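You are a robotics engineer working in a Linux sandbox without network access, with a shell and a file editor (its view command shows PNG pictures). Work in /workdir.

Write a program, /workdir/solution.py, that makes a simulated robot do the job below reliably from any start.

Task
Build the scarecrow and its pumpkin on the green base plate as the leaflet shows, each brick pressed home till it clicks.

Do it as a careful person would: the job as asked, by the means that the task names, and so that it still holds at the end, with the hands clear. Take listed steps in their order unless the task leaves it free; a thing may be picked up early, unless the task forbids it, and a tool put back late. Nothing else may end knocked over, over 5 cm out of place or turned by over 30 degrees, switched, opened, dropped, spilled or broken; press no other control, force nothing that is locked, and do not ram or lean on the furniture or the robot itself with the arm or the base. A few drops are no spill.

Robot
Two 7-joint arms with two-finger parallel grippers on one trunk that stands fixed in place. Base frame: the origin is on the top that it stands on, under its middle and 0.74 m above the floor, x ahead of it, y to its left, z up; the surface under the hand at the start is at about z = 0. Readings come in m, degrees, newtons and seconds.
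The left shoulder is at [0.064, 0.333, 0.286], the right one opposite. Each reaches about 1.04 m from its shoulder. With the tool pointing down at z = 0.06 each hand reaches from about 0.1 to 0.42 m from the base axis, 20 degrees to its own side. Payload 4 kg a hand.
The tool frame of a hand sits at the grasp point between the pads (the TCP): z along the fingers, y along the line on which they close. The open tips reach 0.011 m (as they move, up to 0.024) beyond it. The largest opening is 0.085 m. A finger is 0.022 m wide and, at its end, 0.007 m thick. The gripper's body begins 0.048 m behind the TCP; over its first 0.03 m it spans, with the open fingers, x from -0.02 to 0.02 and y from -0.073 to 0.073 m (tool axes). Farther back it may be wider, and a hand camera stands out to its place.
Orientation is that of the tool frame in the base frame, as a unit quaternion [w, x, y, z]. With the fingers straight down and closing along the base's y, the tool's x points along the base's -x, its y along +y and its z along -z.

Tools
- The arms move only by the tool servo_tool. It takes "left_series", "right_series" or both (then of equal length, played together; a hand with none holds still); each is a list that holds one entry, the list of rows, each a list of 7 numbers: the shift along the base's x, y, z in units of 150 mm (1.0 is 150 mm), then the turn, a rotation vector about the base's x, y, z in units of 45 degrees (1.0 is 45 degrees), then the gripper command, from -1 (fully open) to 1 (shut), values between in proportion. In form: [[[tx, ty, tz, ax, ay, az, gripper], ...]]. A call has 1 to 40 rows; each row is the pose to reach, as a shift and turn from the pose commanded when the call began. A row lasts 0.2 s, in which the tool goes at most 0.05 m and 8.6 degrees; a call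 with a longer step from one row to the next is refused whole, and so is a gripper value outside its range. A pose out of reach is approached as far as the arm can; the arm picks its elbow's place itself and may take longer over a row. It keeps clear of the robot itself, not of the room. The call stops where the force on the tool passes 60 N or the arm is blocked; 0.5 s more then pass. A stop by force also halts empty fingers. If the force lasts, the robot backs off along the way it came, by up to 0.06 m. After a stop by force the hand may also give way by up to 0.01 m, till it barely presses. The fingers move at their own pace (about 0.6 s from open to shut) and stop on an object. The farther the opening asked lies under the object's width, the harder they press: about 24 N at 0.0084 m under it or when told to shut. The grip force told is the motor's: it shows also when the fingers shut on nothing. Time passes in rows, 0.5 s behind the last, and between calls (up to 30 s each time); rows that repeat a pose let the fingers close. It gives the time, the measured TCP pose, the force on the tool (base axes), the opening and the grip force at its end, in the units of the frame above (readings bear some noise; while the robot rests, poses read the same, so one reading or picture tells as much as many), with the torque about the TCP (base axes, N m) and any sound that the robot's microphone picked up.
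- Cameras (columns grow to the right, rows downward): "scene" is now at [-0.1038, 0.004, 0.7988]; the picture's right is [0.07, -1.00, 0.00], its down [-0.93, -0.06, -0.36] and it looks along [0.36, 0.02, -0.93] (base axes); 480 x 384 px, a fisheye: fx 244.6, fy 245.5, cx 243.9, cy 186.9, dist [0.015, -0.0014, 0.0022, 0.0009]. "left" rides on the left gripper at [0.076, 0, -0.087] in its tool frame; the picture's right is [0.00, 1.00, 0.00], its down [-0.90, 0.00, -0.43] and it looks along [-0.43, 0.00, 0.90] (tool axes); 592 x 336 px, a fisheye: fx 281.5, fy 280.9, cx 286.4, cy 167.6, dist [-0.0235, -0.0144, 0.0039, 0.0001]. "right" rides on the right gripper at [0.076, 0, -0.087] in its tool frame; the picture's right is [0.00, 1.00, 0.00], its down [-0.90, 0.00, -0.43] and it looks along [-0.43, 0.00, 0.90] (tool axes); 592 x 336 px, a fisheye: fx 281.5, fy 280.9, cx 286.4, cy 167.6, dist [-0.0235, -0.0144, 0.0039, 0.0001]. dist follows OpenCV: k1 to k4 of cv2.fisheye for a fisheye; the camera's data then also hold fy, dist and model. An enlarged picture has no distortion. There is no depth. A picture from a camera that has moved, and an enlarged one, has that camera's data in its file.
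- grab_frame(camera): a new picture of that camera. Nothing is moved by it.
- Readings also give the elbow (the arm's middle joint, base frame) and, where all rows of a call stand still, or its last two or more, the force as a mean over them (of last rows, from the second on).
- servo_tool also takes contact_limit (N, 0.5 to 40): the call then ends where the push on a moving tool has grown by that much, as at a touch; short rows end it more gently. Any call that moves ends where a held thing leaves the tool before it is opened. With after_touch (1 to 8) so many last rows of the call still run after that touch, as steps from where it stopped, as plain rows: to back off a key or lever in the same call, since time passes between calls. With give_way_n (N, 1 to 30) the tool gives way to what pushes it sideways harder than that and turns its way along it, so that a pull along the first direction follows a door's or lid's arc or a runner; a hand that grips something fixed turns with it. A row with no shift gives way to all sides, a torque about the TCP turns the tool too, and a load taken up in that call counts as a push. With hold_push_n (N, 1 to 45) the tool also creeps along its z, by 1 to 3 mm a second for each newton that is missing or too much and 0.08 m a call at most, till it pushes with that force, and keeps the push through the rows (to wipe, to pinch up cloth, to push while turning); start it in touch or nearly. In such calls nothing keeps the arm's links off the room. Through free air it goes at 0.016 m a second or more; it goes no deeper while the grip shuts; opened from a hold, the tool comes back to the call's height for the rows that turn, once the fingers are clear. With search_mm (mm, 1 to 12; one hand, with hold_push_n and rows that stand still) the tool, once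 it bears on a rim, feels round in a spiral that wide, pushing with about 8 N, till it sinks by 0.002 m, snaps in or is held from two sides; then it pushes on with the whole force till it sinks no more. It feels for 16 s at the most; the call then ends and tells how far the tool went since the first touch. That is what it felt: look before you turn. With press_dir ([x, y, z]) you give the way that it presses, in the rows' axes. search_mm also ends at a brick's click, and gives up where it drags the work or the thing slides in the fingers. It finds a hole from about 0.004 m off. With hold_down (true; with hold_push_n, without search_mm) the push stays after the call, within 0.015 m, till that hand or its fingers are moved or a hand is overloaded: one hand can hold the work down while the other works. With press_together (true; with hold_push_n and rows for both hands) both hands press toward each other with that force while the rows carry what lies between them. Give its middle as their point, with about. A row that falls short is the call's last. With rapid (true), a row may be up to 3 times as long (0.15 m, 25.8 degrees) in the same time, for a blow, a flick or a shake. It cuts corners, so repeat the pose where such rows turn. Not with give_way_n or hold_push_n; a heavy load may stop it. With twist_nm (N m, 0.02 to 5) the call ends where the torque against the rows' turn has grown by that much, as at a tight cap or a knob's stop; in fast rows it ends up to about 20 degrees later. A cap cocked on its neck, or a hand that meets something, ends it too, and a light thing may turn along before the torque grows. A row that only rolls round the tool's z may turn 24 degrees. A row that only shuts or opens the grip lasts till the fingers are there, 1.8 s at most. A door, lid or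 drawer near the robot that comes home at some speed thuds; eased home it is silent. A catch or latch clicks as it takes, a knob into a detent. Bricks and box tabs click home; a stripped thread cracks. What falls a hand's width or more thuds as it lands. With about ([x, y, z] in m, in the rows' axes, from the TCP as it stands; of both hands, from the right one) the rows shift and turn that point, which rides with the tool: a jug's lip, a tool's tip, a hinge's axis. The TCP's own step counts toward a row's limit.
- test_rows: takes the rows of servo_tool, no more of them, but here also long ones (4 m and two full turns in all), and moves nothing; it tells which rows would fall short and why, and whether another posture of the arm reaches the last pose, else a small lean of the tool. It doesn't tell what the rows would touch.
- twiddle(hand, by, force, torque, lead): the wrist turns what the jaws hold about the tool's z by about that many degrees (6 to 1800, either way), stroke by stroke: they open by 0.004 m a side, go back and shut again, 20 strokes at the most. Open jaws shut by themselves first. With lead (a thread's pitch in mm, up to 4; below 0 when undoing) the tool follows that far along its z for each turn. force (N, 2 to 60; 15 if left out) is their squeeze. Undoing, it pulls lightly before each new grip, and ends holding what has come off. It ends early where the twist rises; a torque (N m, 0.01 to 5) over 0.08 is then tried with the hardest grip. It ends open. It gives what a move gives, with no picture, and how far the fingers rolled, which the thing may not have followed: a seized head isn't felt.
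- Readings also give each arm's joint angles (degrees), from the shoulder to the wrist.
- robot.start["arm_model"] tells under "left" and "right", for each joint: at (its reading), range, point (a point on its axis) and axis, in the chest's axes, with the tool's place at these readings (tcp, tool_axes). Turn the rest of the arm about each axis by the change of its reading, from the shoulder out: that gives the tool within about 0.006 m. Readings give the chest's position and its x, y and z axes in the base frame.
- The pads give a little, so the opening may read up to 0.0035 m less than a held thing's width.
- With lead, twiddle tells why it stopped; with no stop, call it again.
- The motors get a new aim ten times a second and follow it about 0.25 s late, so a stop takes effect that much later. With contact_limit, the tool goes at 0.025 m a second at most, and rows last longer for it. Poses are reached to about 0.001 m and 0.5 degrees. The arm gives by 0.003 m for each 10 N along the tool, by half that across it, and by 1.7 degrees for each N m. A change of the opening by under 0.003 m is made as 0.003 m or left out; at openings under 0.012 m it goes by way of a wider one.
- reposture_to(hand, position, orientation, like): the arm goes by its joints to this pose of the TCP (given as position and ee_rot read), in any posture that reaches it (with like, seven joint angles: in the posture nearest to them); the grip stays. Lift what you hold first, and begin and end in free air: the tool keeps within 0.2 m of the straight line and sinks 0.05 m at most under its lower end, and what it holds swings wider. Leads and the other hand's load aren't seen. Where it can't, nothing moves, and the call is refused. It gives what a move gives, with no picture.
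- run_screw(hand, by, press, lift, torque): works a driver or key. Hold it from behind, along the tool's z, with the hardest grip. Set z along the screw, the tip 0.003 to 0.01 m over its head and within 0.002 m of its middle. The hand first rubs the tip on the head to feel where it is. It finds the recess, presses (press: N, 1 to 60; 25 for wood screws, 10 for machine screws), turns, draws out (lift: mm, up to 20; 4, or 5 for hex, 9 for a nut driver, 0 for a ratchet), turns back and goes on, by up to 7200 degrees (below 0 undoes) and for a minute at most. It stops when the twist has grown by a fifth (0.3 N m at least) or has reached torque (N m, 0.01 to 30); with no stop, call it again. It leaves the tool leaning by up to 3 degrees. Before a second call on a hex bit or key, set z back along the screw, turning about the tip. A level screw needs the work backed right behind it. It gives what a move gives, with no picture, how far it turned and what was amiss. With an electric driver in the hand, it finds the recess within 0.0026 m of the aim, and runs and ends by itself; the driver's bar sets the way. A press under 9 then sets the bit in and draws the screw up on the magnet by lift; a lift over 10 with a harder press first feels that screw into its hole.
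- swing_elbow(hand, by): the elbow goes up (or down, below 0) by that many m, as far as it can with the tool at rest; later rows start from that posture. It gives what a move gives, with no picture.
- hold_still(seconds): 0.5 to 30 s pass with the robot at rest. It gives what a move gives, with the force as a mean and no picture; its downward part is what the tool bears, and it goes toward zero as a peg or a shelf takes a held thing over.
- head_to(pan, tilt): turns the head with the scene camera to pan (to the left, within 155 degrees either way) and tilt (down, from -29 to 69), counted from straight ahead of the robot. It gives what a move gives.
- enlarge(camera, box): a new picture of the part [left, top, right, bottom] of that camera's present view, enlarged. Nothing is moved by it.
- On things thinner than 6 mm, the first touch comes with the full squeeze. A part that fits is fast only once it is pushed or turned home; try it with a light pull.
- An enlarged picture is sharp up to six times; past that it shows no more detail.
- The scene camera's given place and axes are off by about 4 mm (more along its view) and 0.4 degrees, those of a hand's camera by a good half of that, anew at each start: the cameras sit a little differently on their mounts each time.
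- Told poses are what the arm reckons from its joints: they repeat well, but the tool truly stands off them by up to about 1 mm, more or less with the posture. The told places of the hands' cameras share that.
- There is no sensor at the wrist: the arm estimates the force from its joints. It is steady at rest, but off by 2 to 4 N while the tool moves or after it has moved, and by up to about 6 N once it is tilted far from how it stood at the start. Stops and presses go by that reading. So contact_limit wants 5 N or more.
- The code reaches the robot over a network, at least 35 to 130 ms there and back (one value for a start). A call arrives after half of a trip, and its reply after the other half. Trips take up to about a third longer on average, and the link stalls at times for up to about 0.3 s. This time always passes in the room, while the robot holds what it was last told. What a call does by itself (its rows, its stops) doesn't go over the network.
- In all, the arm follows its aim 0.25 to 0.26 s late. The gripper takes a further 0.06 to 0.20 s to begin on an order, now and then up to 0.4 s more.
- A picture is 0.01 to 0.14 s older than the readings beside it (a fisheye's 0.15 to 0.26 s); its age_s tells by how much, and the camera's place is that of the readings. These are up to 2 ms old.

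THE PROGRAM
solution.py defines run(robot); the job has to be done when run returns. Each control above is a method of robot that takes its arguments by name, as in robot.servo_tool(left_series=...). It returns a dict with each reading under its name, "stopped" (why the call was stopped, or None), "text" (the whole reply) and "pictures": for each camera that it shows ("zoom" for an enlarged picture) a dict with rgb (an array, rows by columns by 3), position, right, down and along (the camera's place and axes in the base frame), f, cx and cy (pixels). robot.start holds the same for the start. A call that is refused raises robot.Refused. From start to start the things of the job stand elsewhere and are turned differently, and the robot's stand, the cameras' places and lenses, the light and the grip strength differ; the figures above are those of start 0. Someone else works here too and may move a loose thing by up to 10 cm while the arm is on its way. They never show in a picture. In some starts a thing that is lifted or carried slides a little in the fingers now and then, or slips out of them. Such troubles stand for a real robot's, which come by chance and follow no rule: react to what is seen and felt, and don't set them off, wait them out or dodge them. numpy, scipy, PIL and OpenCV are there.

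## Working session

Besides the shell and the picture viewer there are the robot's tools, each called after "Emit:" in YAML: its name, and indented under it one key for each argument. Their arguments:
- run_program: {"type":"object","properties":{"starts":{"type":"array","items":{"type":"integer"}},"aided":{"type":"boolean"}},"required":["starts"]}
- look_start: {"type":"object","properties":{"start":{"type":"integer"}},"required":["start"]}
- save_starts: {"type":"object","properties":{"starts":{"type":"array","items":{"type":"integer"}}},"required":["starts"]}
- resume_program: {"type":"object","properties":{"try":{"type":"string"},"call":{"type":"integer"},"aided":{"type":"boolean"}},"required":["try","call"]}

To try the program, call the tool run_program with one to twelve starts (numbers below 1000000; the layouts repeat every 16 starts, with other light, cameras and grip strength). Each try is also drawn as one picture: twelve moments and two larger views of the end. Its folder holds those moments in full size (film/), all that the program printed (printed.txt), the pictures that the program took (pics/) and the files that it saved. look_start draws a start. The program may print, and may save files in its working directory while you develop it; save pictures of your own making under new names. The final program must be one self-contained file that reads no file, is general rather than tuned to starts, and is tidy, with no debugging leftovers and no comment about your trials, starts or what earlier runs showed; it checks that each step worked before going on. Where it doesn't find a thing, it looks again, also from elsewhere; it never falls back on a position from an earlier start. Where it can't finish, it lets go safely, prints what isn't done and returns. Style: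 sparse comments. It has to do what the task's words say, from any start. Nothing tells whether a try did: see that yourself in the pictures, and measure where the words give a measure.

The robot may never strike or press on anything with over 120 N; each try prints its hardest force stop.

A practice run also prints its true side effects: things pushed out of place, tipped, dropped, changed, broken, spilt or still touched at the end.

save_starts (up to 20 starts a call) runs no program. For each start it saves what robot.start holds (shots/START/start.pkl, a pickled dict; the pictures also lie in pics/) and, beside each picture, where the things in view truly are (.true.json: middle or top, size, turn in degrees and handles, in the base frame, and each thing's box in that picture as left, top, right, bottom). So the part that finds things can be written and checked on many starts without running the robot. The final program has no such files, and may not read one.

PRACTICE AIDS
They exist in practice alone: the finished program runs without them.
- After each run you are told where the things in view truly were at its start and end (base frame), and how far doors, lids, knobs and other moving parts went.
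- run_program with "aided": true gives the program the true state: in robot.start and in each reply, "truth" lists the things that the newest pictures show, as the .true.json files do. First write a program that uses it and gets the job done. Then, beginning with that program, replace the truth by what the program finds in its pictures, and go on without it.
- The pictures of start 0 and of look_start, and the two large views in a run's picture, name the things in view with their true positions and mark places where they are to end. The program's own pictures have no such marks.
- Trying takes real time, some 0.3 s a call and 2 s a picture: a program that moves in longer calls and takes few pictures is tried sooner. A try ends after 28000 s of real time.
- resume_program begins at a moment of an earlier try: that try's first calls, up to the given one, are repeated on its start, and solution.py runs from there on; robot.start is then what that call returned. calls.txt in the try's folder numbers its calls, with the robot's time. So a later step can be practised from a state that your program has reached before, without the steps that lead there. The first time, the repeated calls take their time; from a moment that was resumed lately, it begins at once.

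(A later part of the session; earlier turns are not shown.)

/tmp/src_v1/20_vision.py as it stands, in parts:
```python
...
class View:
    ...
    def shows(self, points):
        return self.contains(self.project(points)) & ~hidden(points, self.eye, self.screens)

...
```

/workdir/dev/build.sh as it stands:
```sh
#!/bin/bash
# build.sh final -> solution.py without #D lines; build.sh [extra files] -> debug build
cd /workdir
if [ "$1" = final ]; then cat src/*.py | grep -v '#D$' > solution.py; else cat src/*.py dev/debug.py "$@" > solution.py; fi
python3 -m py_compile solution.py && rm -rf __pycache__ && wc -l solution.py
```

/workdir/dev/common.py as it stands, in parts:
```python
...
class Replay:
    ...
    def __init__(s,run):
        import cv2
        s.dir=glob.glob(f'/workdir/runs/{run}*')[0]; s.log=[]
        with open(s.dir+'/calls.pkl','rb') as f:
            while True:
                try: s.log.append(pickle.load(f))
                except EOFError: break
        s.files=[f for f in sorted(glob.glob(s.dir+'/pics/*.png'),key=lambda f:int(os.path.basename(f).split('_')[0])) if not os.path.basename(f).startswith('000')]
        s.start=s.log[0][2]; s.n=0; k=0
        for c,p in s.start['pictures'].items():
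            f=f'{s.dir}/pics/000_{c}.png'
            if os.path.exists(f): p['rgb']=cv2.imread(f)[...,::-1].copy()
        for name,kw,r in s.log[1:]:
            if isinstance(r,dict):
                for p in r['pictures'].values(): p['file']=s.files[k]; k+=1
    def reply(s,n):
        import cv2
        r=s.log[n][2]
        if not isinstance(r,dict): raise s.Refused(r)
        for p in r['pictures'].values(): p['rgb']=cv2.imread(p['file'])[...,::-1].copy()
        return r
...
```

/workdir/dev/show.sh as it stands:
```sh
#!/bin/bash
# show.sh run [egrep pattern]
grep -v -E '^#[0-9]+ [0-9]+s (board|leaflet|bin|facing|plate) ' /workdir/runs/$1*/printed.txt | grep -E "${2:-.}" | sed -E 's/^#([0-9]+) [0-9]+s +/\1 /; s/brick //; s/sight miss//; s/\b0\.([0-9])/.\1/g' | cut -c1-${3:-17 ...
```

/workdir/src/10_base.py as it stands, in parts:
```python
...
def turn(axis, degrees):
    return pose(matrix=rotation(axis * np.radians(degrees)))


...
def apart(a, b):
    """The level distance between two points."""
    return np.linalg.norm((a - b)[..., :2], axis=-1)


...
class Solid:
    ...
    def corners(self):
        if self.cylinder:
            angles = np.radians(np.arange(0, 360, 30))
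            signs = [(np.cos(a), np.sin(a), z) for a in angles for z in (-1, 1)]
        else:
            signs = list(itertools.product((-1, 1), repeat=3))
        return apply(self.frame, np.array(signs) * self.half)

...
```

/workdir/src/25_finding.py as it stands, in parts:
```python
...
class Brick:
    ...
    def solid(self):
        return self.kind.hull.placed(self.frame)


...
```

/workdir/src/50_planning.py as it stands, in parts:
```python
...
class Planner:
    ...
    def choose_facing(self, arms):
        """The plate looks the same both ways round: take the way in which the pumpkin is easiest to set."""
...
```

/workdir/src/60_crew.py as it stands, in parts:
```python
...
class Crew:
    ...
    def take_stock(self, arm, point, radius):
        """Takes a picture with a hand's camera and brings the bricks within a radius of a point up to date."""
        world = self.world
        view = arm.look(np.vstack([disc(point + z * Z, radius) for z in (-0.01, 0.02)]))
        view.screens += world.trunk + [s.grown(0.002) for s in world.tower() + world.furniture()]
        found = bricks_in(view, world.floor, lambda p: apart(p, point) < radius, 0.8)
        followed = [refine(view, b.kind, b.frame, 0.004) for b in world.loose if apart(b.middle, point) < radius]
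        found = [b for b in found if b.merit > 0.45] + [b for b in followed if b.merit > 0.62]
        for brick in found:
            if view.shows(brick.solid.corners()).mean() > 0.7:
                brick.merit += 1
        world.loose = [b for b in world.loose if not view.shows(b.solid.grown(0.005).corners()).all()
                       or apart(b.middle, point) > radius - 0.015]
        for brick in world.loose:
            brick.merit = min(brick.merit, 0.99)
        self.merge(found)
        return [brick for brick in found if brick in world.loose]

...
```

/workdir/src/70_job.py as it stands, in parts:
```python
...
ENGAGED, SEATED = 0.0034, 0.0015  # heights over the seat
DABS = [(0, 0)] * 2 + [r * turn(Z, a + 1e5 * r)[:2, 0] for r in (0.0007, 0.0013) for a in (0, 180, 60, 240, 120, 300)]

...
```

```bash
            world.plate = structure.frame
        elif not touching:
            raise Missing("the plate is not where it was")
        return moved(arm.tool, difference(world.plate @ seat @ inverse(load.held), view.tool))

    def hover(self, goal, seat):
        """Brings the held brick to just over its seat, looking on the way."""
        load, arm = self.load, self.load.arm
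        self.move(arm, self.planner.above(goal, load.kind, load.held), load.skin())
        seated = self.sight(seat)
        if apart(seated[:3, 3], arm.aim[:3, 3]) > 0.012 or gap(seated, arm.aim)[1] > 25:
            raise Trouble(f"the {load.kind.name} is too far from its seat")
        for height in (0.045, 0.012):
            rise = arm.aim[2, 3] - seated[2, 3]
            if rise > height + 0.02:
                across = straight(arm.aim, shift(z=rise) @ seated)
                down = straight(across[-1], shift(z=height) @ seated, 0.015)
                arm.go(across + down + down[-1:])
                seated = self.sight(seat)
        arm.settle(shift(z=0.007) @ seated)
        return seated

    def engage(self, seat, seated):
        """Dabs the brick down here and there till it slips onto the studs, and presses. Returns its height."""
        load, arm = self.load, self.load.arm
        on_studs = np.inf
        for offset in DABS * 2:
            arm.dab(shift(*offset, 0.0015) @ seated, 0.0055)
            load.check()
            note("  dab", difference(arm.tool, seated)[:3] * 1e3, arm.force[2])  #D
            if arm.tool[2, 3] - seated[2, 3] < on_studs - 0.0003:
                clicks = arm.clicks
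                arm.press(GRIP_PRESS, seated[2, 3] - 0.002)
                seated = self.sight(seat, touching=True)
                height = arm.tool[2, 3] - seated[2, 3]
                if arm.clicks > clicks or height < ENGAGED:
                    return height
                on_studs = height
                arm.back_off(0.003)
                if height > 0.007:
                    break
        arm.back_off(0.03)
        raise Trouble(f"the {load.kind.name} does not find its studs")

    def set_brick(self, goal):
        world, load = self.world, self.load
        arm, seat = load.arm, inverse(world.plate) @ goal.frame
        seated = self.hover(goal, seat)
        clicks = arm.clicks
        height = self.engage(seat, seated)
        arm.unload()
        self.release()
        if arm.clicks > clicks and height < SEATED:
            world.built.append(goal.step)
        else:
            world.loose.append(Brick(load.kind, shift(z=height) @ world.plate @ seat))
        top = self.planner.above(goal, load.kind, load.held)
        arm.go(straight(arm.aim, shift(z=top[2, 3] - arm.aim[2, 3]) @ arm.aim))

    def press_on(self, arm, frame, force, clicks=1):
        """Presses on the middle of a brick's studs with the shut fingers. Returns whether that clicked."""
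        arm.grip(0)
        for tool in itertools.islice(self.planner.pressing_poses(arm, apply(frame, STUD_HEIGHT * Z)), 6):
            with contextlib.suppress(NoWay):
                self.bring(arm, shift(z=0.025) @ tool, directly=not arm.parked)
                break
        else:
            raise NoWay(f"the {arm.name} hand does not get over the brick")
        before = arm.clicks
        arm.settle(shift(z=0.003) @ tool)
        arm.press(force, tool[2, 3] - 0.009, clicks)
        arm.back_off(0.035)
        return arm.clicks > before

    def press_home(self, step, brick):
        """Presses on a brick that stands loose on its seat, and sees what came of it."""
        world, arm = self.world, self.arms_in_use(brick.middle)
        clicked = self.press_on(arm, brick.frame, pressing_force(step))
        sunk = self.sunk(arm, step)
        brick.pressed = True
        if not clicked:
            fit = self.look_at_structure(arm)
            world.plate = fit.frame
            seen = refine(fit.view, step.kind, shift(z=0.002) @ world.plate @ step.seat)
            note("  after press", difference(seen.frame, world.plate @ step.seat)[:3] * 1e3, seen.merit)  #D
            if seen.merit < 0.5:
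                world.forget(brick)
                return self.find_dropped(arm, step.kind, brick.middle)
            brick.frame = seen.frame
            if gap(seen.frame, world.plate @ step.seat)[0] > 0.0025:
                raise Trouble(f"the {step.name} does not go down")
            if not self.press_on(arm, brick.frame, pressing_force(step) + 5):
                print(f"The {step.name} sits flush, but no click was heard.")
        world.forget(brick)
        world.built.append(step)

    def put_down(self, goal):
        load, arm = self.load, self.load.arm
        self.move(arm, self.planner.above(goal, load.kind, load.held), load.skin())
        load.check()
        load.fit(arm.look(load.kind.hull.placed(arm.tool @ load.held).grown(0.015).corners()))
        tool = goal.frame @ inverse(load.held)
        arm.go(straight(arm.aim, shift(z=0.012) @ tool))
        self.lower_and_let_go(shift(z=-0.001) @ tool)

    def lower_and_let_go(self, tool):
        load, arm = self.load, self.load.arm
        arm.follow(straight(arm.aim, tool, 0.004), contact_limit=7)
        load.check()
        self.world.loose.append(Brick(load.kind, arm.tool @ load.held))
        self.release()
        arm.go(straight(arm.aim, lifted(arm.aim), 0.02))

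    def deliver(self, goal):
        self.load.goal = goal
        if goal.step:
            self.set_brick(goal)
        else:
            self.put_down(goal)

    def find_dropped(self, arm, kind, point):
        """Looks for a brick round the point over which it left the fingers."""
        world = self.world
        known, below = len(world.of_kind(kind)), point * [1, 1, 0] + 0.015 * Z
        looks = [lambda: self.look_round(below), lambda: self.look_round(below, again=True)]
        if world.off_plate(point) < 0.1:
            looks.insert(0 if world.off_plate(point) < 0.01 else 1, lambda: self.look_on_structure(arm, kind))
        self.stale = True
        self.rise(arm)
        for look in looks:
            look()
            if len(world.of_kind(kind)) > known:
                self.stale = False
                return

    def find_plate_again(self, arm):
        """Looks for the plate from higher up with the hand that holds a brick."""
        world, load = self.world, self.load
        self.move(arm, arm.chain.raised(arm.aim, max(arm.aim[2, 3], world.top() + 0.15)), load.skin())
        view = arm.look(disc(world.plate[:3, 3], 0.2))
        view.screens.append(load.kind.hull.placed(view.tool @ load.held).grown(0.001))
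        fit = self.fit_structure(arm, view, 0.13)
        if fit is None:
            load.setbacks += 2
        else:
            world.plate, self.stale = fit.frame, False
E
cat > src/80_run.py <<'E'


# ---------------------------------------------------------------- the job

class Job(Handler):
    def carry_out(self, plan, replan):
        note_plan(plan)  #D
        if not plan.arm.calibrated:
            return self.calibrate(plan.arm)
        plan = self.look_closely(plan, replan)
        self.pick(plan)
        self.deliver(plan.goal)
        if not plan.goal.step:
            self.planner.worst_direct = np.inf

    def move_aside(self, bricks):
        """Moves the first of some bricks that can be taken to a free place. Returns whether there was one."""
        for brick in bricks:
            plan = self.planner.aside(brick, self.arms)
            if plan:
                self.carry_out(plan, self.planner.aside)
                return True
        return False

    def place_load(self):
        """Finds a new way for a brick that is still in the hand."""
        load, arm, planner = self.load, self.load.arm, self.planner
        load.setbacks += 1
        brick, step = Brick(load.kind, arm.tool @ load.held), load.goal.step
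        grasp = Grasp(inverse(load.held), load.grasp.width, load.grasp.opening, 0)
        choices = [planner.seats(step)] if step and load.setbacks < 3 else []
        if load.setbacks < 6:
            choices += [planner.put_downs(brick, upward(load.kind, frame), [arm]) for frame in (load.goal.frame, brick.frame)]
        for goals in choices:
            goal = planner.best_goal(arm, arm.joints, arm.aim, load.kind, grasp, goals, self.world.solids())[1]
            if goal:
                return self.deliver(goal)
        self.lower_and_let_go(shift(z=-brick.solid.corners()[:, 2].min()) @ arm.aim)

    def recover(self):
        """Empties the hands and brings what is known of the table up to date."""
        if self.load and self.load.is_held():
            if self.stale and self.load.setbacks < 2:
                self.find_plate_again(self.load.arm)
            self.place_load()
        elif self.load:
            arm, kind = self.load.arm, self.load.kind
            self.release()
            self.find_dropped(arm, kind, arm.tool[:3, 3])
        if self.stale:
            self.survey()
        if any(arm.pops for arm in self.arms):
            self.mend()

    def mend(self):
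        """Presses the scarecrow together again after a joint was heard to come apart."""
        world = self.world
        arm = self.arm_at(world.plate[:3, 3])
        world.plate = self.look_at_structure(arm).frame
        for other in self.arms:
            other.pops = 0
        for step in world.built:
            frame = world.plate @ step.seat
            if all(solid.distance(apply(frame, 0.006 * Z)) > 0 for solid in world.tower()):
                self.press_on(arm, frame, pressing_force(step), clicks=len(STEPS))

    def advance(self, step):
        """Makes one move toward the next step of the leaflet."""
        world, planner = self.world, self.planner
        if not world.of_kind(step.kind):
            self.search(step.kind)
        seat = world.plate @ step.seat
        for brick in world.of_kind(step.kind):
            distance, angle = gap(step.kind.nearest_twin(brick.frame, seat), shift(z=0.003) @ seat)
            if distance < 0.003 and angle < 4 and not brick.pressed:
                return self.press_home(step, brick)
        if self.move_aside([brick for brick in world.strays() if brick.kind is not step.kind]):
            return
        bricks = [brick for brick in world.strays() if brick.kind is step.kind] or world.of_kind(step.kind)
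        replan = functools.partial(planner.toward, step)
        plans = [plan for plan in (replan(brick, self.arms) for brick in bricks) if plan]
        best = min(plans, key=lambda p: p.cost + (0 if p.goal.step else 3) - 4 * min(p.brick.merit, 0.6), default=None)
        if best is None:
            self.clear_round(bricks[0].solid, bricks[0])
        elif best.goal.step or np.isfinite(planner.worst_direct) or lean(best.brick.frame) > 45:
            self.carry_out(best, replan)
        elif not self.move_aside([b for b in world.loose if b is not best.brick and world.off_plate(b.middle) < 0.06]):
            self.carry_out(best, replan)

    def clear_round(self, solid, brick):
        """Makes room round a brick that cannot be taken as it lies."""
        if self.planner.barred:
            return self.planner.barred.clear()
        others = sorted((b for b in self.world.loose if b is not brick), key=lambda b: solid.distance(b.middle))
        if not self.move_aside([b for b in others if solid.distance(b.middle) < 0.08]):
            self.world.forget(brick)
            raise Missing(f"the {brick.kind.name} cannot be taken")

    def make_room(self):
        """Moves a brick away that the scarecrow would box in. Returns whether there is none left."""
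        return not self.move_aside(brick for brick in self.world.loose if self.planner.boxed_in(brick, self.arms))

    def persist(self, action, tries):
        """Repeats an action, putting right what goes wrong, till it returns that it is done."""
        for _ in range(tries):
            try:
                self.recover()
                if action():
                    return True
            except (Trouble, self.robot.Refused) as trouble:
                note("!!", trouble)  #D
                self.stale |= isinstance(trouble, Missing)
        return False

    def build(self, step):
        if step not in self.world.built:
            self.advance(step)
        return step in self.world.built

    def work(self):
        if not self.persist(lambda: self.planner.choose_facing(self.arms) or True, 3):
            raise Stuck("the board and the plate are not to be found")
        for step in STEPS:
            if step.kind is HIPS:
                self.persist(self.make_room, 5)
            self.planner.worst_direct = 3.5
            if not self.persist(functools.partial(self.build, step), 20):
                raise Stuck(f"the {step.name} could not be set")
        self.persist(lambda: True, 3)

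    def clear_hands(self):
        for _ in range(6):
            with contextlib.suppress(Trouble, self.robot.Refused):
                if self.load and self.load.is_held():
                    self.load.setbacks = max(self.load.setbacks, 3)
                    self.place_load()
                for arm in self.arms:
                    self.park(arm)
                return


def run(robot):
    robot = spy(robot)  #D
    job = Job(robot)
    try:
        job.work()
    except Stuck as reason:
        left = ", ".join(step.name for step in STEPS if step not in job.world.built)
        print(f"Not finished: {reason}. Still to be set: {left}.")
    job.clear_hands()
E
python3 - <<'E'
def sub(path, old, new, count=1):
    s=open(path).read(); assert old in s,(path,old); open(path,'w').write(s.replace(old,new,count))
p='/workdir/src/70_job.py'
sub(p,"        sunk = self.sunk(arm, step)\n","")
sub(p,"self.arms_in_use(brick.middle)","self.arm_at(brick.middle)")
sub(p,'''class Load:''','''def pressing_force(step):
    """Less for the bricks that overhang."""
    return TOP_PRESS if abs(step.seat[0, 3]) < 0.04 else GRIP_PRESS


class Load:''')
p='/workdir/src/60_crew.py'
sub(p,'''    def bring(self, arm, target):''','''    def bring(self, arm, target, directly=False):''')
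sub(p,'''        if gap(arm.aim, target)[0] < 0.05 and gap(arm.aim, target)[1] < 20:
            with contextlib.suppress(NoWay):
                return self.move''','''        if directly or gap(arm.aim, target)[0] < 0.05 and gap(arm.aim, target)[1] < 20:
            with contextlib.suppress(NoWay):
                return self.move''')
sub(p,'''    def look_round(self, point, again=False):''','''    def arm_at(self, point):
        """The arm that is at work, or else the one that is best placed for a point."""
        arm = min(self.arms_for(point), key=lambda a: a.parked)
        self.ready(arm)
        return arm

    def look_round(self, point, again=False):''')
sub('/workdir/src/25_finding.py',"        self.kind, self.frame, self.merit = kind, frame, merit\n","        self.kind, self.frame, self.merit, self.pressed = kind, frame, merit, False\n")
sub('/workdir/src/50_planning.py',"        return [round(o[0], 1) for o in options]  #D\n","        note('facing', [round(o[0], 1) for o in options])  #D\n")
s=open('/workdir/dev/debug.py').read()
a=s.index('def note_sight'); b=s.index('def note_curve')
s=s[:a]+'''def note_held(load,view,fit,n):
    _S['held']='slid %s n%d sup %s'%(_f(np.round(np.array(gap(inverse(view.tool)@fit.frame,load.held))*[1e3,1],1)),n,_f(fit.support[:2]))
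    if not load.goal.step: note('  held',_S['held'])
def note_sight(w,load,seat,view,st):
    b=shift(z=-load.kind.height)
    d=difference(view.tool@load.held@b,st.frame@seat@b); R=view.tool[:3,:3]; x=unit(R[:,0]*[1,1,0]); M=np.array([x,np.cross(Z,x),Z])
    note('  sight miss',np.round(np.r_[M@d[:3]*1e3,np.degrees(M@d[3:])],1),_S['held'],'plate',np.round(np.array(gap(st.frame,w.plate))*[1e3,1],1),st.support[:2])
'''+s[b:]
open('/workdir/dev/debug.py','w').write(s)
E
sed -i 's#sed -E .*| cut#sed -E '"'"'s/^\\#([0-9]+) [0-9]+s +/\\1 /; s/brick //; s/sight miss//; s/\\b0\\.([0-9])/.\\1/g; s/(\\.[0-9])0\\b/\\1/g'"'"' | cut#' dev/show.sh; cat dev/show.sh | tail -1; dev/build.sh; python3 -m pyflakes solution.py 2>/dev/null | head; cat /tmp/t7.py; cat /tmp/sv.sh
```

```text
grep -v -E '^#[0-9]+ [0-9]+s (board|leaflet|bin|facing|plate) ' /workdir/runs/$1*/printed.txt | grep -E "${2:-.}" | sed -E 's/^#([0-9]+) [0-9]+s +/\1 /; s/brick //; s/sight miss//; s/\b0\.([0-9])/.\1/g' | cut -c1-${3:-170}
2242 solution.py
import sys; sys.path.insert(0,'/workdir/dev')
from common import *
g=load(); globals().update(g)
for i in map(int,sys.argv[1:]):
    w,arms=true_world(g,i); P=Planner(w); t=time.time(); out=[]
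    for a in arms: a.parked=True; a.aim=shift(z=1)
    out.append([float(x) for x in P.choose_facing(arms)])
    for b in w.loose:
        if P.boxed_in(b,arms):
            p=P.aside(b,arms); out.append('EARLY '+b.kind.colour+(' %.1f'%p.cost if p else ' none'))
            if p: b.frame=p.goal.frame
    for st in STEPS:
        for k in range(3):
            t0=time.time()
            ps=[p for p in (P.toward(st,b,arms) for b in w.loose if b.kind is st.kind) if p]
            if not ps: out.append(st.name+':NONE'); w.built.append(st); break
            p=min(ps,key=lambda p:p.cost+(0 if p.goal.step else 3))
            for a in arms: a.parked=a is not p.arm
            tilt=180-lean(p.grasp.tool)
            out.append('%s%s%.1f%s'%(p.arm.name[0].upper(),'' if p.goal.step else '*',p.cost,'/%d'%round(tilt) if tilt>1 else '')+('(%.0fs)'%(time.time()-t0) if time.time()-t0>4 else ''))
            if p.goal.step: w.loose.remove(p.brick); w.built.append(st); break
            p.brick.frame=p.goal.frame
    print(i,'%.0fs'%(time.time()-t),*out,flush=True)
cd /workdir; export OMP_NUM_THREADS=1 OPENBLAS_NUM_THREADS=1
(python3 dev/t_survey.py $1 16 17 18 19 20 21 22 23 > /tmp/a.txt 2>&1 &  python3 dev/t_survey.py $1 24 25 26 27 28 29 30 31 > /tmp/b.txt 2>&1; wait); cat /tmp/a.txt /tmp/b.txt | cut -c1-360sed: -e expression #1, char 32: unknown option to 's'
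```

```bash
cd /workdir && export OMP_NUM_THREADS=1 OPENBLAS_NUM_THREADS=1 && cat > /tmp/ed.py <<'E'
def sub(path, old, new, count=1):
    path='/workdir/src/'+path if '/' not in path else path
    s=open(path).read(); assert old in s,(path,old); open(path,'w').write(s.replace(old,new,count))
def between(path, a, b, new):
    path='/workdir/src/'+path if '/' not in path else path
    s=open(path).read(); i=s.index(a); j=s.index(b,i) if b else len(s); open(path,'w').write(s[:i]+new+s[j:])
E
cp /tmp/ed.py dev/ed.py; python3 - <<'E'
exec(open('/workdir/dev/ed.py').read())
sub('70_job.py',"DABS = [(0, 0)] * 2 + [r * turn(Z, a + 1e5 * r)[:2, 0] for r in (0.0007, 0.0013) for a in (0, 180, 60, 240, 120, 300)]",
"DABS = [(0, 0)] * 2 + [radius * turn(Z, first + angle)[:2, 0]\n                       for radius, first in ((0.0007, 0), (0.0013, 30)) for angle in (0, 180, 60, 240, 120, 300)]")
sub('60_crew.py',"            if view.shows(brick.solid.corners()).mean() > 0.7:","            if view.shows(brick.solid.corners()).mean() > 0.7 or apart(brick.middle, point) < 0.02 and brick.merit > 0.6:")
sub('/tmp/t7.py',"out.append([float(x) for x in P.choose_facing(arms)])","P.choose_facing(arms)")
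E
dev/build.sh; (python3 /tmp/t7.py 0 1 2 3 4 5 6 7 > /tmp/a.txt 2>&1 & python3 /tmp/t7.py 8 9 10 11 12 13 14 15 > /tmp/b.txt 2>&1; wait); cat /tmp/a.txt /tmp/b.txt | grep -v facing | cut -c1-220
```

```text
2243 solution.py
0 9s L0.6 L0.7/18 L0.0 L0.0 L0.0 R0.6 R0.3 R0.0 R0.1 R0.0 R*0.7 R0.0 L2.3/32 L1.4/25
1 12s R1.2/10 R1.5/10 R0.3 R0.2 R0.3 R0.5 R0.0 R0.1 R0.7/10 R0.0 R0.1 R1.4/32 R1.1/25
2 16s R1.8/32 R1.9/32 R0.5 R0.6/10 R0.3 R0.4 R0.0 R0.4 R0.8/18 R0.1 R0.1 R2.5/25 R1.1/25
3 11s L0.9 L1.6/32 L0.1 L0.1 L0.1 L0.7 L1.8/10 L0.1 L0.9/18 L0.5/10 L0.2 L0.1 L1.8/32
4 11s R0.7 R2.1/32 R0.1 R0.5/10 R0.1 R0.0 R0.2 R0.0 R0.1 R0.1 R0.2 R1.3/25 R1.0/25
5 11s R1.5/10 R2.0/32 R0.1 R0.1 R0.1 R0.5 R0.1 R0.1 R0.9/18 R0.1 R0.1 R1.6/32 L1.5/25
6 18s R1.9/25 R2.0/32 R0.3 L0.4 L0.5 R0.9 R0.4 R0.1 R0.9/10 R1.0/25 R0.9 R*1.8/44 R0.1 R1.5/25
7 9s L1.3/18 R2.1/25 R0.0 R0.1 L0.4 L1.1/10 L0.0 L0.1 R0.5 R0.1 R0.0 R0.8/18 R1.0/25
8 9s R0.6 R0.7/10 R0.0 R0.5/10 R0.4/10 R0.7/18 R0.0 R0.1 L1.2/18 L0.1 L0.0 L0.3 L1.4/25
9 11s R2.2/32 R1.9/25 R0.0 R0.8 L0.8 R0.5 R0.2 R0.1 R1.3/32 R0.1 R0.1 R0.9 R1.1/25
10 16s R2.1/10 R2.3/32 L0.5 L0.1 L0.1 R0.9 R0.3 R0.3 R0.1 R0.3 R0.3 R1.4/32 R1.1/25
11 19s R1.0/10 R*2.1/44 R0.7 R0.3 L0.5 L0.3 R0.7 R0.2 R0.1 R0.7/10 R0.1 R0.0 R0.3 L1.6/25
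12 16s R1.6/18 R1.7/32 R0.2 R0.1 R0.3 R0.1 R0.0 R0.0 R0.1 R0.1 R*2.5/12 R0.2 R1.2/25 R1.0/25
13 11s R0.5 R0.2 R0.0 R0.5/10 L1.6/25 R0.9 R0.2 R0.0 L0.5 L0.0 L1.0 R2.1/32 R1.4/25
14 12s L0.6 L1.1/18 L0.0 L0.1 L0.2 L0.1 L1.0/10 L0.1 L1.3/32 L1.1/18 L*1.9 L0.2 L0.1 R1.6/25
15 15s L1.5/18 R1.9/25 R0.1 R0.3 R0.1 R0.2 R0.1 R0.1 R0.8/18 R0.1 R0.6 R0.7/10 R1.0/25
```

Emit:
run_program:
  starts: [3]
  aided: false

```text
start 3: the program ran to its end; ended at 748 s after 464 calls; force stops 0; side effects: none; picture: runs/020_start3/film.png
truly, at the start (base frame, m): green base plate middle [0.324, 0.092, 0.014], turned -26.0 degrees; brown two-by-three brick middle [0.203, -0.165, 0.017], turned 2.0 degrees; brown two-by-three brick middle [0.094, -0.017, 0.012], turned 57.0 degrees; blue two-by-two brick middle [0.361, 0.338, 0.021], turned -95.0 degrees; blue two-by-two brick middle [0.443, 0.476, 0.017], turned 2.0 degrees; blue two-by-six brick middle [0.28, 0.519, 0.018], turned 132.0 degrees; red two-by-four brick middle [0.441, -0.048, 0.018], turned -62.0 degrees; red two-by-eight brick middle [0.31, 0.352, 0.021], turned 90.0 degrees; yellow two-by-two brick middle [0.441, 0.072, 0.018], turned -114.0 degrees; yellow two-by-two brick middle [0.257, 0.357, 0.021], turned -49.0 degrees; orange round brick middle [0.189, 0.53, 0.012], turned 28.0 degrees; black two-by-four building plate middle [0.339, -0.07, 0.014], turned -102.0 degrees; black two-by-two brick middle [0.168, 0.015, 0.012], turned 42.0 degrees; orange round brick middle [0.155, 0.386, 0.012], turned 88.0 degrees; brick play board middle [0.325, 0.17, 0.005], turned -90.0 degrees; scarecrow leaflet middle [0.592, 0.196, 0.133], turned -89.0 degrees
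truly, at the end (base frame, m): green base plate middle [0.324, 0.095, 0.014], turned -25.0 degrees; brown two-by-three brick middle [0.349, 0.075, 0.027], turned 65.0 degrees; brown two-by-three brick middle [0.291, 0.101, 0.027], turned 65.0 degrees; blue two-by-two brick middle [0.346, 0.068, 0.046], turned -115.0 degrees; blue two-by-two brick middle [0.288, 0.094, 0.046], turned 65.0 degrees; blue two-by-six brick middle [0.317, 0.081, 0.066], turned 155.0 degrees; red two-by-four brick middle [0.317, 0.081, 0.085], turned -25.0 degrees; red two-by-eight brick middle [0.317, 0.081, 0.104], turned 155.0 degrees; yellow two-by-two brick middle [0.36, 0.061, 0.123], turned -115.0 degrees; yellow two-by-two brick middle [0.273, 0.101, 0.123], turned -25.0 degrees; orange round brick middle [0.337, 0.125, 0.027], turned -25.0 degrees; black two-by-four building plate middle [0.317, 0.081, 0.136], turned -25.0 degrees; black two-by-two brick middle [0.317, 0.081, 0.149], turned 65.0 degrees; orange round brick middle [0.317, 0.081, 0.123], turned 65.0 degrees
8 588s plan left black 2x4 plate [339 -69 12] -> brim cost 0.23 tilt 0.00 w 47
#374 600s   seen [-0.28 -0.80 0.22] z 9.10 lean 0.22 merit 1.91
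#374 600s plan left black 2x4 plate [339 -70 12] -> brim cost 0.24 tilt 0.22 w 47
#382 611s   sight miss [-1.30 -0.30 45 -0.10 0.30 -0.20] slid [0.40 0.50] n1 sup [0.85 0.72] plate [0.40 0.10] [0.76 0.80]
#384 613s   sight miss [-0.60 0.10 12 0.10 -0.10 0.30] slid [0.20 0.10] n1 sup [0.87 0.67] plate [0.30 0.00] [0.74 0.85]
#386 616s   dab [-0.04 0.04 2.60] 3.10
#390 620s   press 0.0:1 0.3:5 1.8:6 2.7:7 3.0:11 | side [0.00 0.70] moved [-0.20 0.30] CLICK
#391 620s   sight miss [-0.40 -0.10 -0.50 -0.20 -0.30 0.10] slid [0.20 0.10] n1 sup [0.85 0.64] plate [0.30 0.00] [0.75 0.89]
#394 624s plan left black 2x2 brick [171 15 9.60] -> hat cost 0.06 tilt 0.00 w 47
#400 639s   seen [-3.35 -0.76 -0.03] z -0.11 lean 0.26 merit 1.79
#400 639s plan left black 2x2 brick [168 14 9.57] -> hat cost 0.11 tilt 0.26 w 47
#408 649s   sight miss [1.00 1.00 45 -0.00 0.10 -1.10] slid [0.20 0.50] n1 sup [0.89 0.78] plate [0.80 0.10] [0.82 0.82]
#410 652s   sight miss [-0.60 0.20 12 0.30 0.20 -0.30] slid [0.20 0.30] n1 sup [0.81 0.69] plate [0.40 0.00] [0.79 0.81]
#412 655s   dab [0.18 0.25 2.98] 3.60
#416 659s   press 0.0:4 0.4:9 0.9:12 3.1:8 3.3:14 | side [-0.10 2.00] moved [0.00 -0.30] CLICK
#417 659s   sight miss [-0.40 0.20 -0.60 0.20 -0.10 -0.20] slid [0.10 0.20] n1 sup [0.70 0.67] plate [0.50 0.10] [0.82 0.83]
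#427 687s search [367 108 12] []
#433 698s search [224 496 12] ['orange round brick']
#433 698s plan left orange round brick [189 529 8.45] -> pumpkin cost 1.16 tilt 25.50 w 47
#439 707s   seen [-0.14 0.50 1.24] z -0.05 lean 0.50 merit 1.79
#439 707s plan left orange round brick [189 530 9.68] -> pumpkin cost 1.16 tilt 25.48 w 47
#447 719s   sight miss [-1.00 0.70 169 0.20 -0.60 -0.20] slid [0.40 0.80] n1 sup [0.66 0.85] plate [0.60 0.10] [0.72 0.77]
#449 722s   sight miss [-0.80 -0.30 44 -0.00 -0.30 -0.10] slid [0.60 0.20] n1 sup [0.58 0.69] plate [0.20 0.10] [0.60 0.75]
#451 724s structure 1 [0.81 0.44] 0.16
#451 724s   sight miss [-0.10 -0.10 11 -0.10 -0.20 -0.20] slid [0.10 0.20] n1 sup [0.57 0.62] plate [0.20 0.00] [0.81 0.44]
#453 727s   dab [-0.38 -0.48 2.53] 4.10
#457 731s   press 0.0:5 0.3:8 2.6:10 2.8:15 3.0:18 | side [1.60 -0.60] moved [-0.30 0.20] CLICK
#458 731s structure 1 [0.77 0.49] 0.18
#458 731s   sight miss [-1.10 0.10 -0.70 -0.70 0.30 0.30] slid [0.10 0.30] n100 sup [0.55 0.54] plate [0.40 0.00] [0.77 0.49]
```

```bash
cd /workdir && dev/show.sh 020 'dab|press|!!|>  |struct' 150 | head -70
```

```text
25 structure 2 [.80 .92] 1.00
45 dab [.41 -.11 3.24] 3.50
49 press .0:3 .2:8 .5:13 2.3:13 3.1:14 | side [.30 .40] moved [-.20 .10] CLICK
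71 dab [-.05 .14 3.16] 4.40
75 press .0:5 .5:10 .5:13 2.7:11 3.1:16 | side [.10 -1.50] moved [.30 .10] CLICK
76 structure 1 [.63 .57] .57
97 dab [.73 -.40 4.49] 8.30
100 press .0:9 .0:14 .0:19 .1:22 | side [.70 .50] moved [.10 -.10] 
103 dab [-.06 .09 3.74] 4.60
106 press .0:6 .4:10 1.9:11 3.4:11 | side [.60 2.20] moved [-.10 -.20] CLICK
129 dab [.60 .33 4.37] 8.60
132 press .0:9 .0:10 .0:15 .1:20 | side [.10 1.00] moved [-.30 .40] 
135 dab [-.34 .23 5.10] 8.30
136 dab [1.16 .03 5.20] 8.00
137 dab [-.74 .43 5.00] 8.10
138 dab [.36 1.53 5.10] 9.00
139 dab [.16 -.57 5.20] 8.40
140 dab [-.14 .83 5.10] 9.10
141 dab [.16 -.47 5.00] 7.30
142 dab [1.36 .63 5.00] 7.10
143 dab [-1.54 -.77 4.80] 8.50
144 dab [.16 2.53 5.10] 7.70
145 dab [.16 -1.67 4.90] 10.20
146 dab [-.94 1.53 3.90] 4.70
149 press .0:5 .7:8 2.6:9 3.1:11 | side [-.20 .00] moved [-.30 .10] CLICK
171 dab [.17 -.13 3.63] 8.80
176 press .0:9 .1:13 .3:15 .4:19 2.2:18 2.7:23 | side [.70 -.10] moved [.00 .20] 
198 press .0:0 2.0:0 3.0:6 3.0:8 3.1:12 3.1:16 3.2:20 3.2:24 3.5:28 3.5:31 3.5:36 3.5:40 3.5:45 3.5:48 3.5:52 | side [.60 -1.00] moved [.10 .00] 
217 dab [-.31 -.38 3.52] 5.00
222 press .0:4 .2:8 .4:13 .4:15 .5:19 1.3:22 | side [.10 -1.00] moved [.00 .40] 
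239 press .0:0 2.0:0 3.1:1 3.5:5 3.5:10 3.6:13 3.6:18 4.0:23 5.2:23 5.5:26 | side [1.00 -.90] moved [.50 .00] CLICK
258 dab [.46 -.50 3.57] 6.60
262 press .0:6 .1:11 .3:14 .4:17 .8:21 | side [-.20 1.20] moved [-.80 .10] 
279 press .0:0 2.1:-0 3.2:3 3.2:8 3.3:12 3.4:14 3.5:18 3.6:23 6.0:22 6.2:27 | side [1.70 .70] moved [.30 -.60] CLICK
300 dab [.07 .35 3.14] 5.70
303 press .0:6 .3:8 .9:10 2.9:11 | side [-.10 -1.60] moved [-.20 .00] CLICK
331 dab [.29 .64 3.14] 4.70
334 press .0:5 .5:9 2.0:9 3.3:14 | side [-1.40 2.10] moved [.00 .00] CLICK
358 dab [.24 -.26 2.99] 5.00
364 press .0:5 .3:8 1.2:9 3.0:11 3.0:14 3.2:18 3.5:24 | side [1.30 1.60] moved [-.10 .40] CLICK
386 dab [-.04 .04 2.60] 3.10
390 press .0:1 .3:5 1.8:6 2.7:7 3.0:11 | side [.00 .70] moved [-.20 .30] CLICK
412 dab [.18 .25 2.98] 3.60
416 press .0:4 .4:9 .9:12 3.1:8 3.3:14 | side [-.10 2.00] moved [.00 -.30] CLICK
451 structure 1 [.81 .44] .16
453 dab [-.38 -.48 2.53] 4.10
457 press .0:5 .3:8 2.6:10 2.8:15 3.0:18 | side [1.60 -.60] moved [-.30 .20] CLICK
458 structure 1 [.77 .49] .18
```

View /workdir/runs/020_start3/film.png

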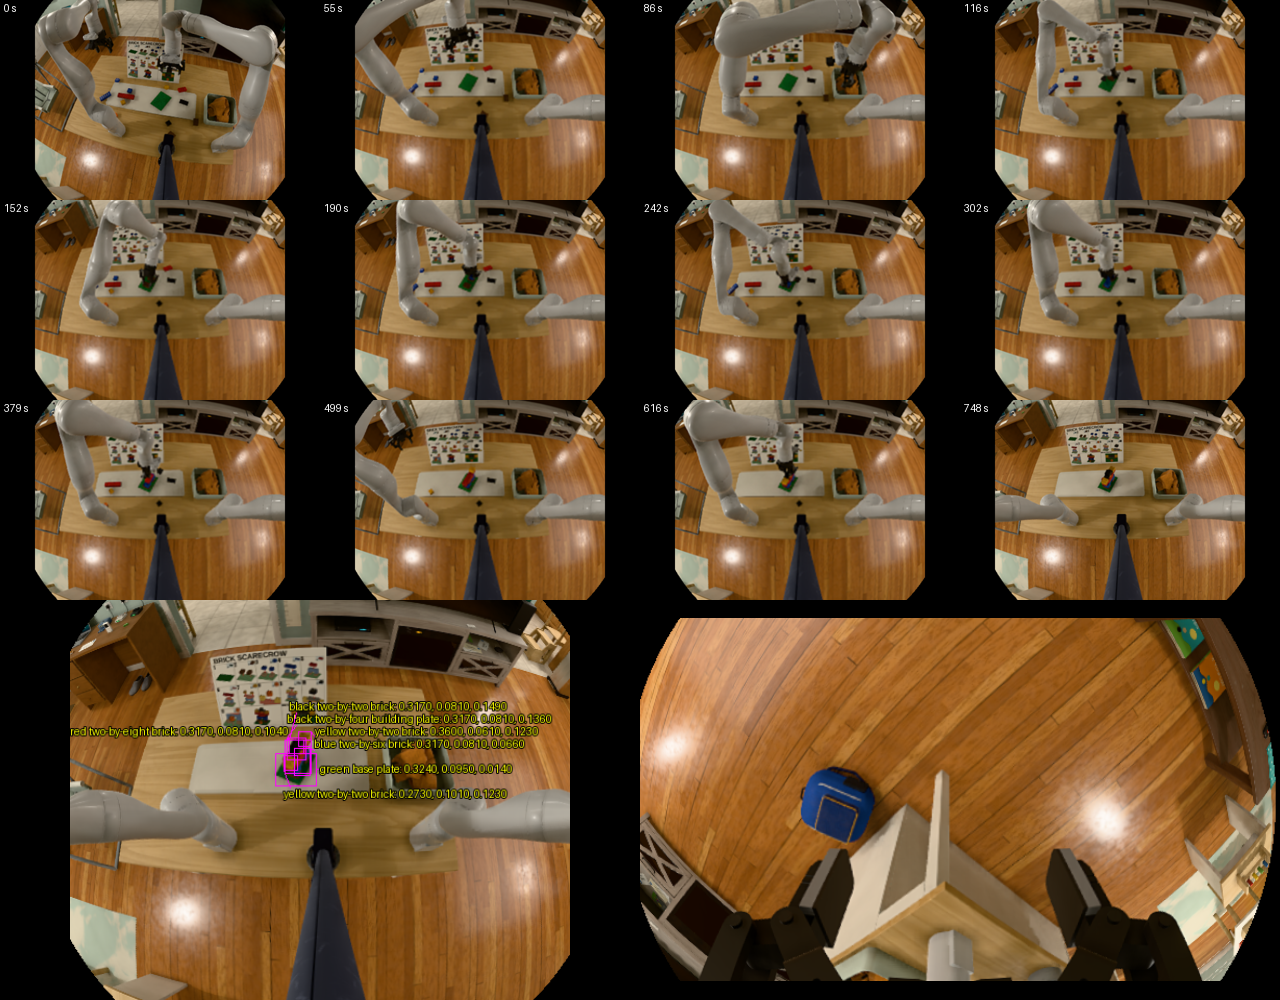

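```bash
cd /workdir && export OMP_NUM_THREADS=1 OPENBLAS_NUM_THREADS=1 && dev/show.sh 020 . 170 | awk '$1>=108 && $1<=200' | grep -v dab; grep -n -i click runs/020_start3/printed.txt | grep -v press; python3 - <<'E'
import sys; sys.path.insert(0,'/workdir/dev')
from common import *
import numpy as np,cv2
r=Replay('020')
for n in range(170,202):
    k,kw,x=r.log[n]
    if x.get('heard'): print(n,k,x['heard'],x['left_position'],x['left_wrist_force'])
ims=[r.reply(n)['pictures']['zoom']['rgb'] for n in (127,133)]
print([i.shape for i in ims],[(kw['box'],x['pictures']['zoom']['cx'],x['pictures']['zoom']['cy']) for k,kw,x in r.log[440:] if k=='enlarge'])
cv2.imwrite('/tmp/p.png',np.hstack([cv2.resize(i,None,fx=.75,fy=.75) for i in ims])[...,::-1])
E
```

```text
110 plan left blue 2x2 [441 476 15] -> right leg cost .19 tilt 20.07 w 47
116 seen [1.06 .25 -.11] z .47 lean 20.04 merit 1.96
116 plan left blue 2x2 [442 476 15] -> right leg cost .20 tilt 20.04 w 47
125  [-1.20 -.60 48 .90 .50 -.40] slid [.70 1.00] n1 sup [.92 .68] plate [.70 .50] [.75 .78]
127  [.30 -.80 12 .10 -.20 .10] slid [.30 .20] n1 sup [.89 .70] plate [.10 .00] [.79 .78]
132 press .0:9 .0:10 .0:15 .1:20 | side [.10 1.00] moved [-.30 .40] 
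133  [-.30 .30 4.80 .10 -.70 -.20] slid [.40 .30] n1 sup [.91 .59] plate [.20 .00] [.77 .72]
149 press .0:5 .7:8 2.6:9 3.1:11 | side [-.20 .00] moved [-.30 .10] CLICK
150  [.30 -.10 .60 .30 -.20 -.10] slid [.00 .20] n1 sup [.92 .62] plate [2.00 .30] [.79 .74]
153 plan left blue 2x6 [281 521 12] -> hips cost .07 tilt 7.03 w 47
159 seen [-1.73 -2.32 4.23] z .48 lean 8.30 merit 1.83
159 plan left blue 2x6 [279 519 17] -> hips cost .11 tilt 8.30 w 47
167  [.20 -2.40 44 -.00 .00 -.00] slid [1.20 .20] n1 sup [.84 .86] plate [1.00 .10] [.83 .85]
169  [-.20 -.30 11 -.00 -.00 -.10] slid [.00 .10] n1 sup [.81 .90] plate [.30 .00] [.82 .80]
176 press .0:9 .1:13 .3:15 .4:19 2.2:18 2.7:23 | side [.70 -.10] moved [.00 .20] 
177  [.10 -.10 .90 -.20 -.80 -.10] slid [.10 .10] n1 sup [.75 .88] plate [.70 .00] [.84 .81]
198 press .0:0 2.0:0 3.0:6 3.0:8 3.1:12 3.1:16 3.2:20 3.2:24 3.5:28 3.5:31 3.5:36 3.5:40 3.5:45 3.5:48 3.5:52 | side [.60 -1.00] moved [.10 .00] 
199 plan left red 2x4 [440 -47 16] -> chest cost .74 tilt 14.89 w 79
199 servo_tool click [0.316, 0.079, 0.1355] [-1.2, 0.4, -2.3]
[(592, 592, 3), (592, 592, 3)] [([157, 3, 415, 261], 297.0, 389.2), ([188, 67, 383, 261], 298.8, 307.8), ([203, 103, 368, 267], 299.2, 229.9), ([200, 117, 371, 288], 299.2, 169.4)]
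```

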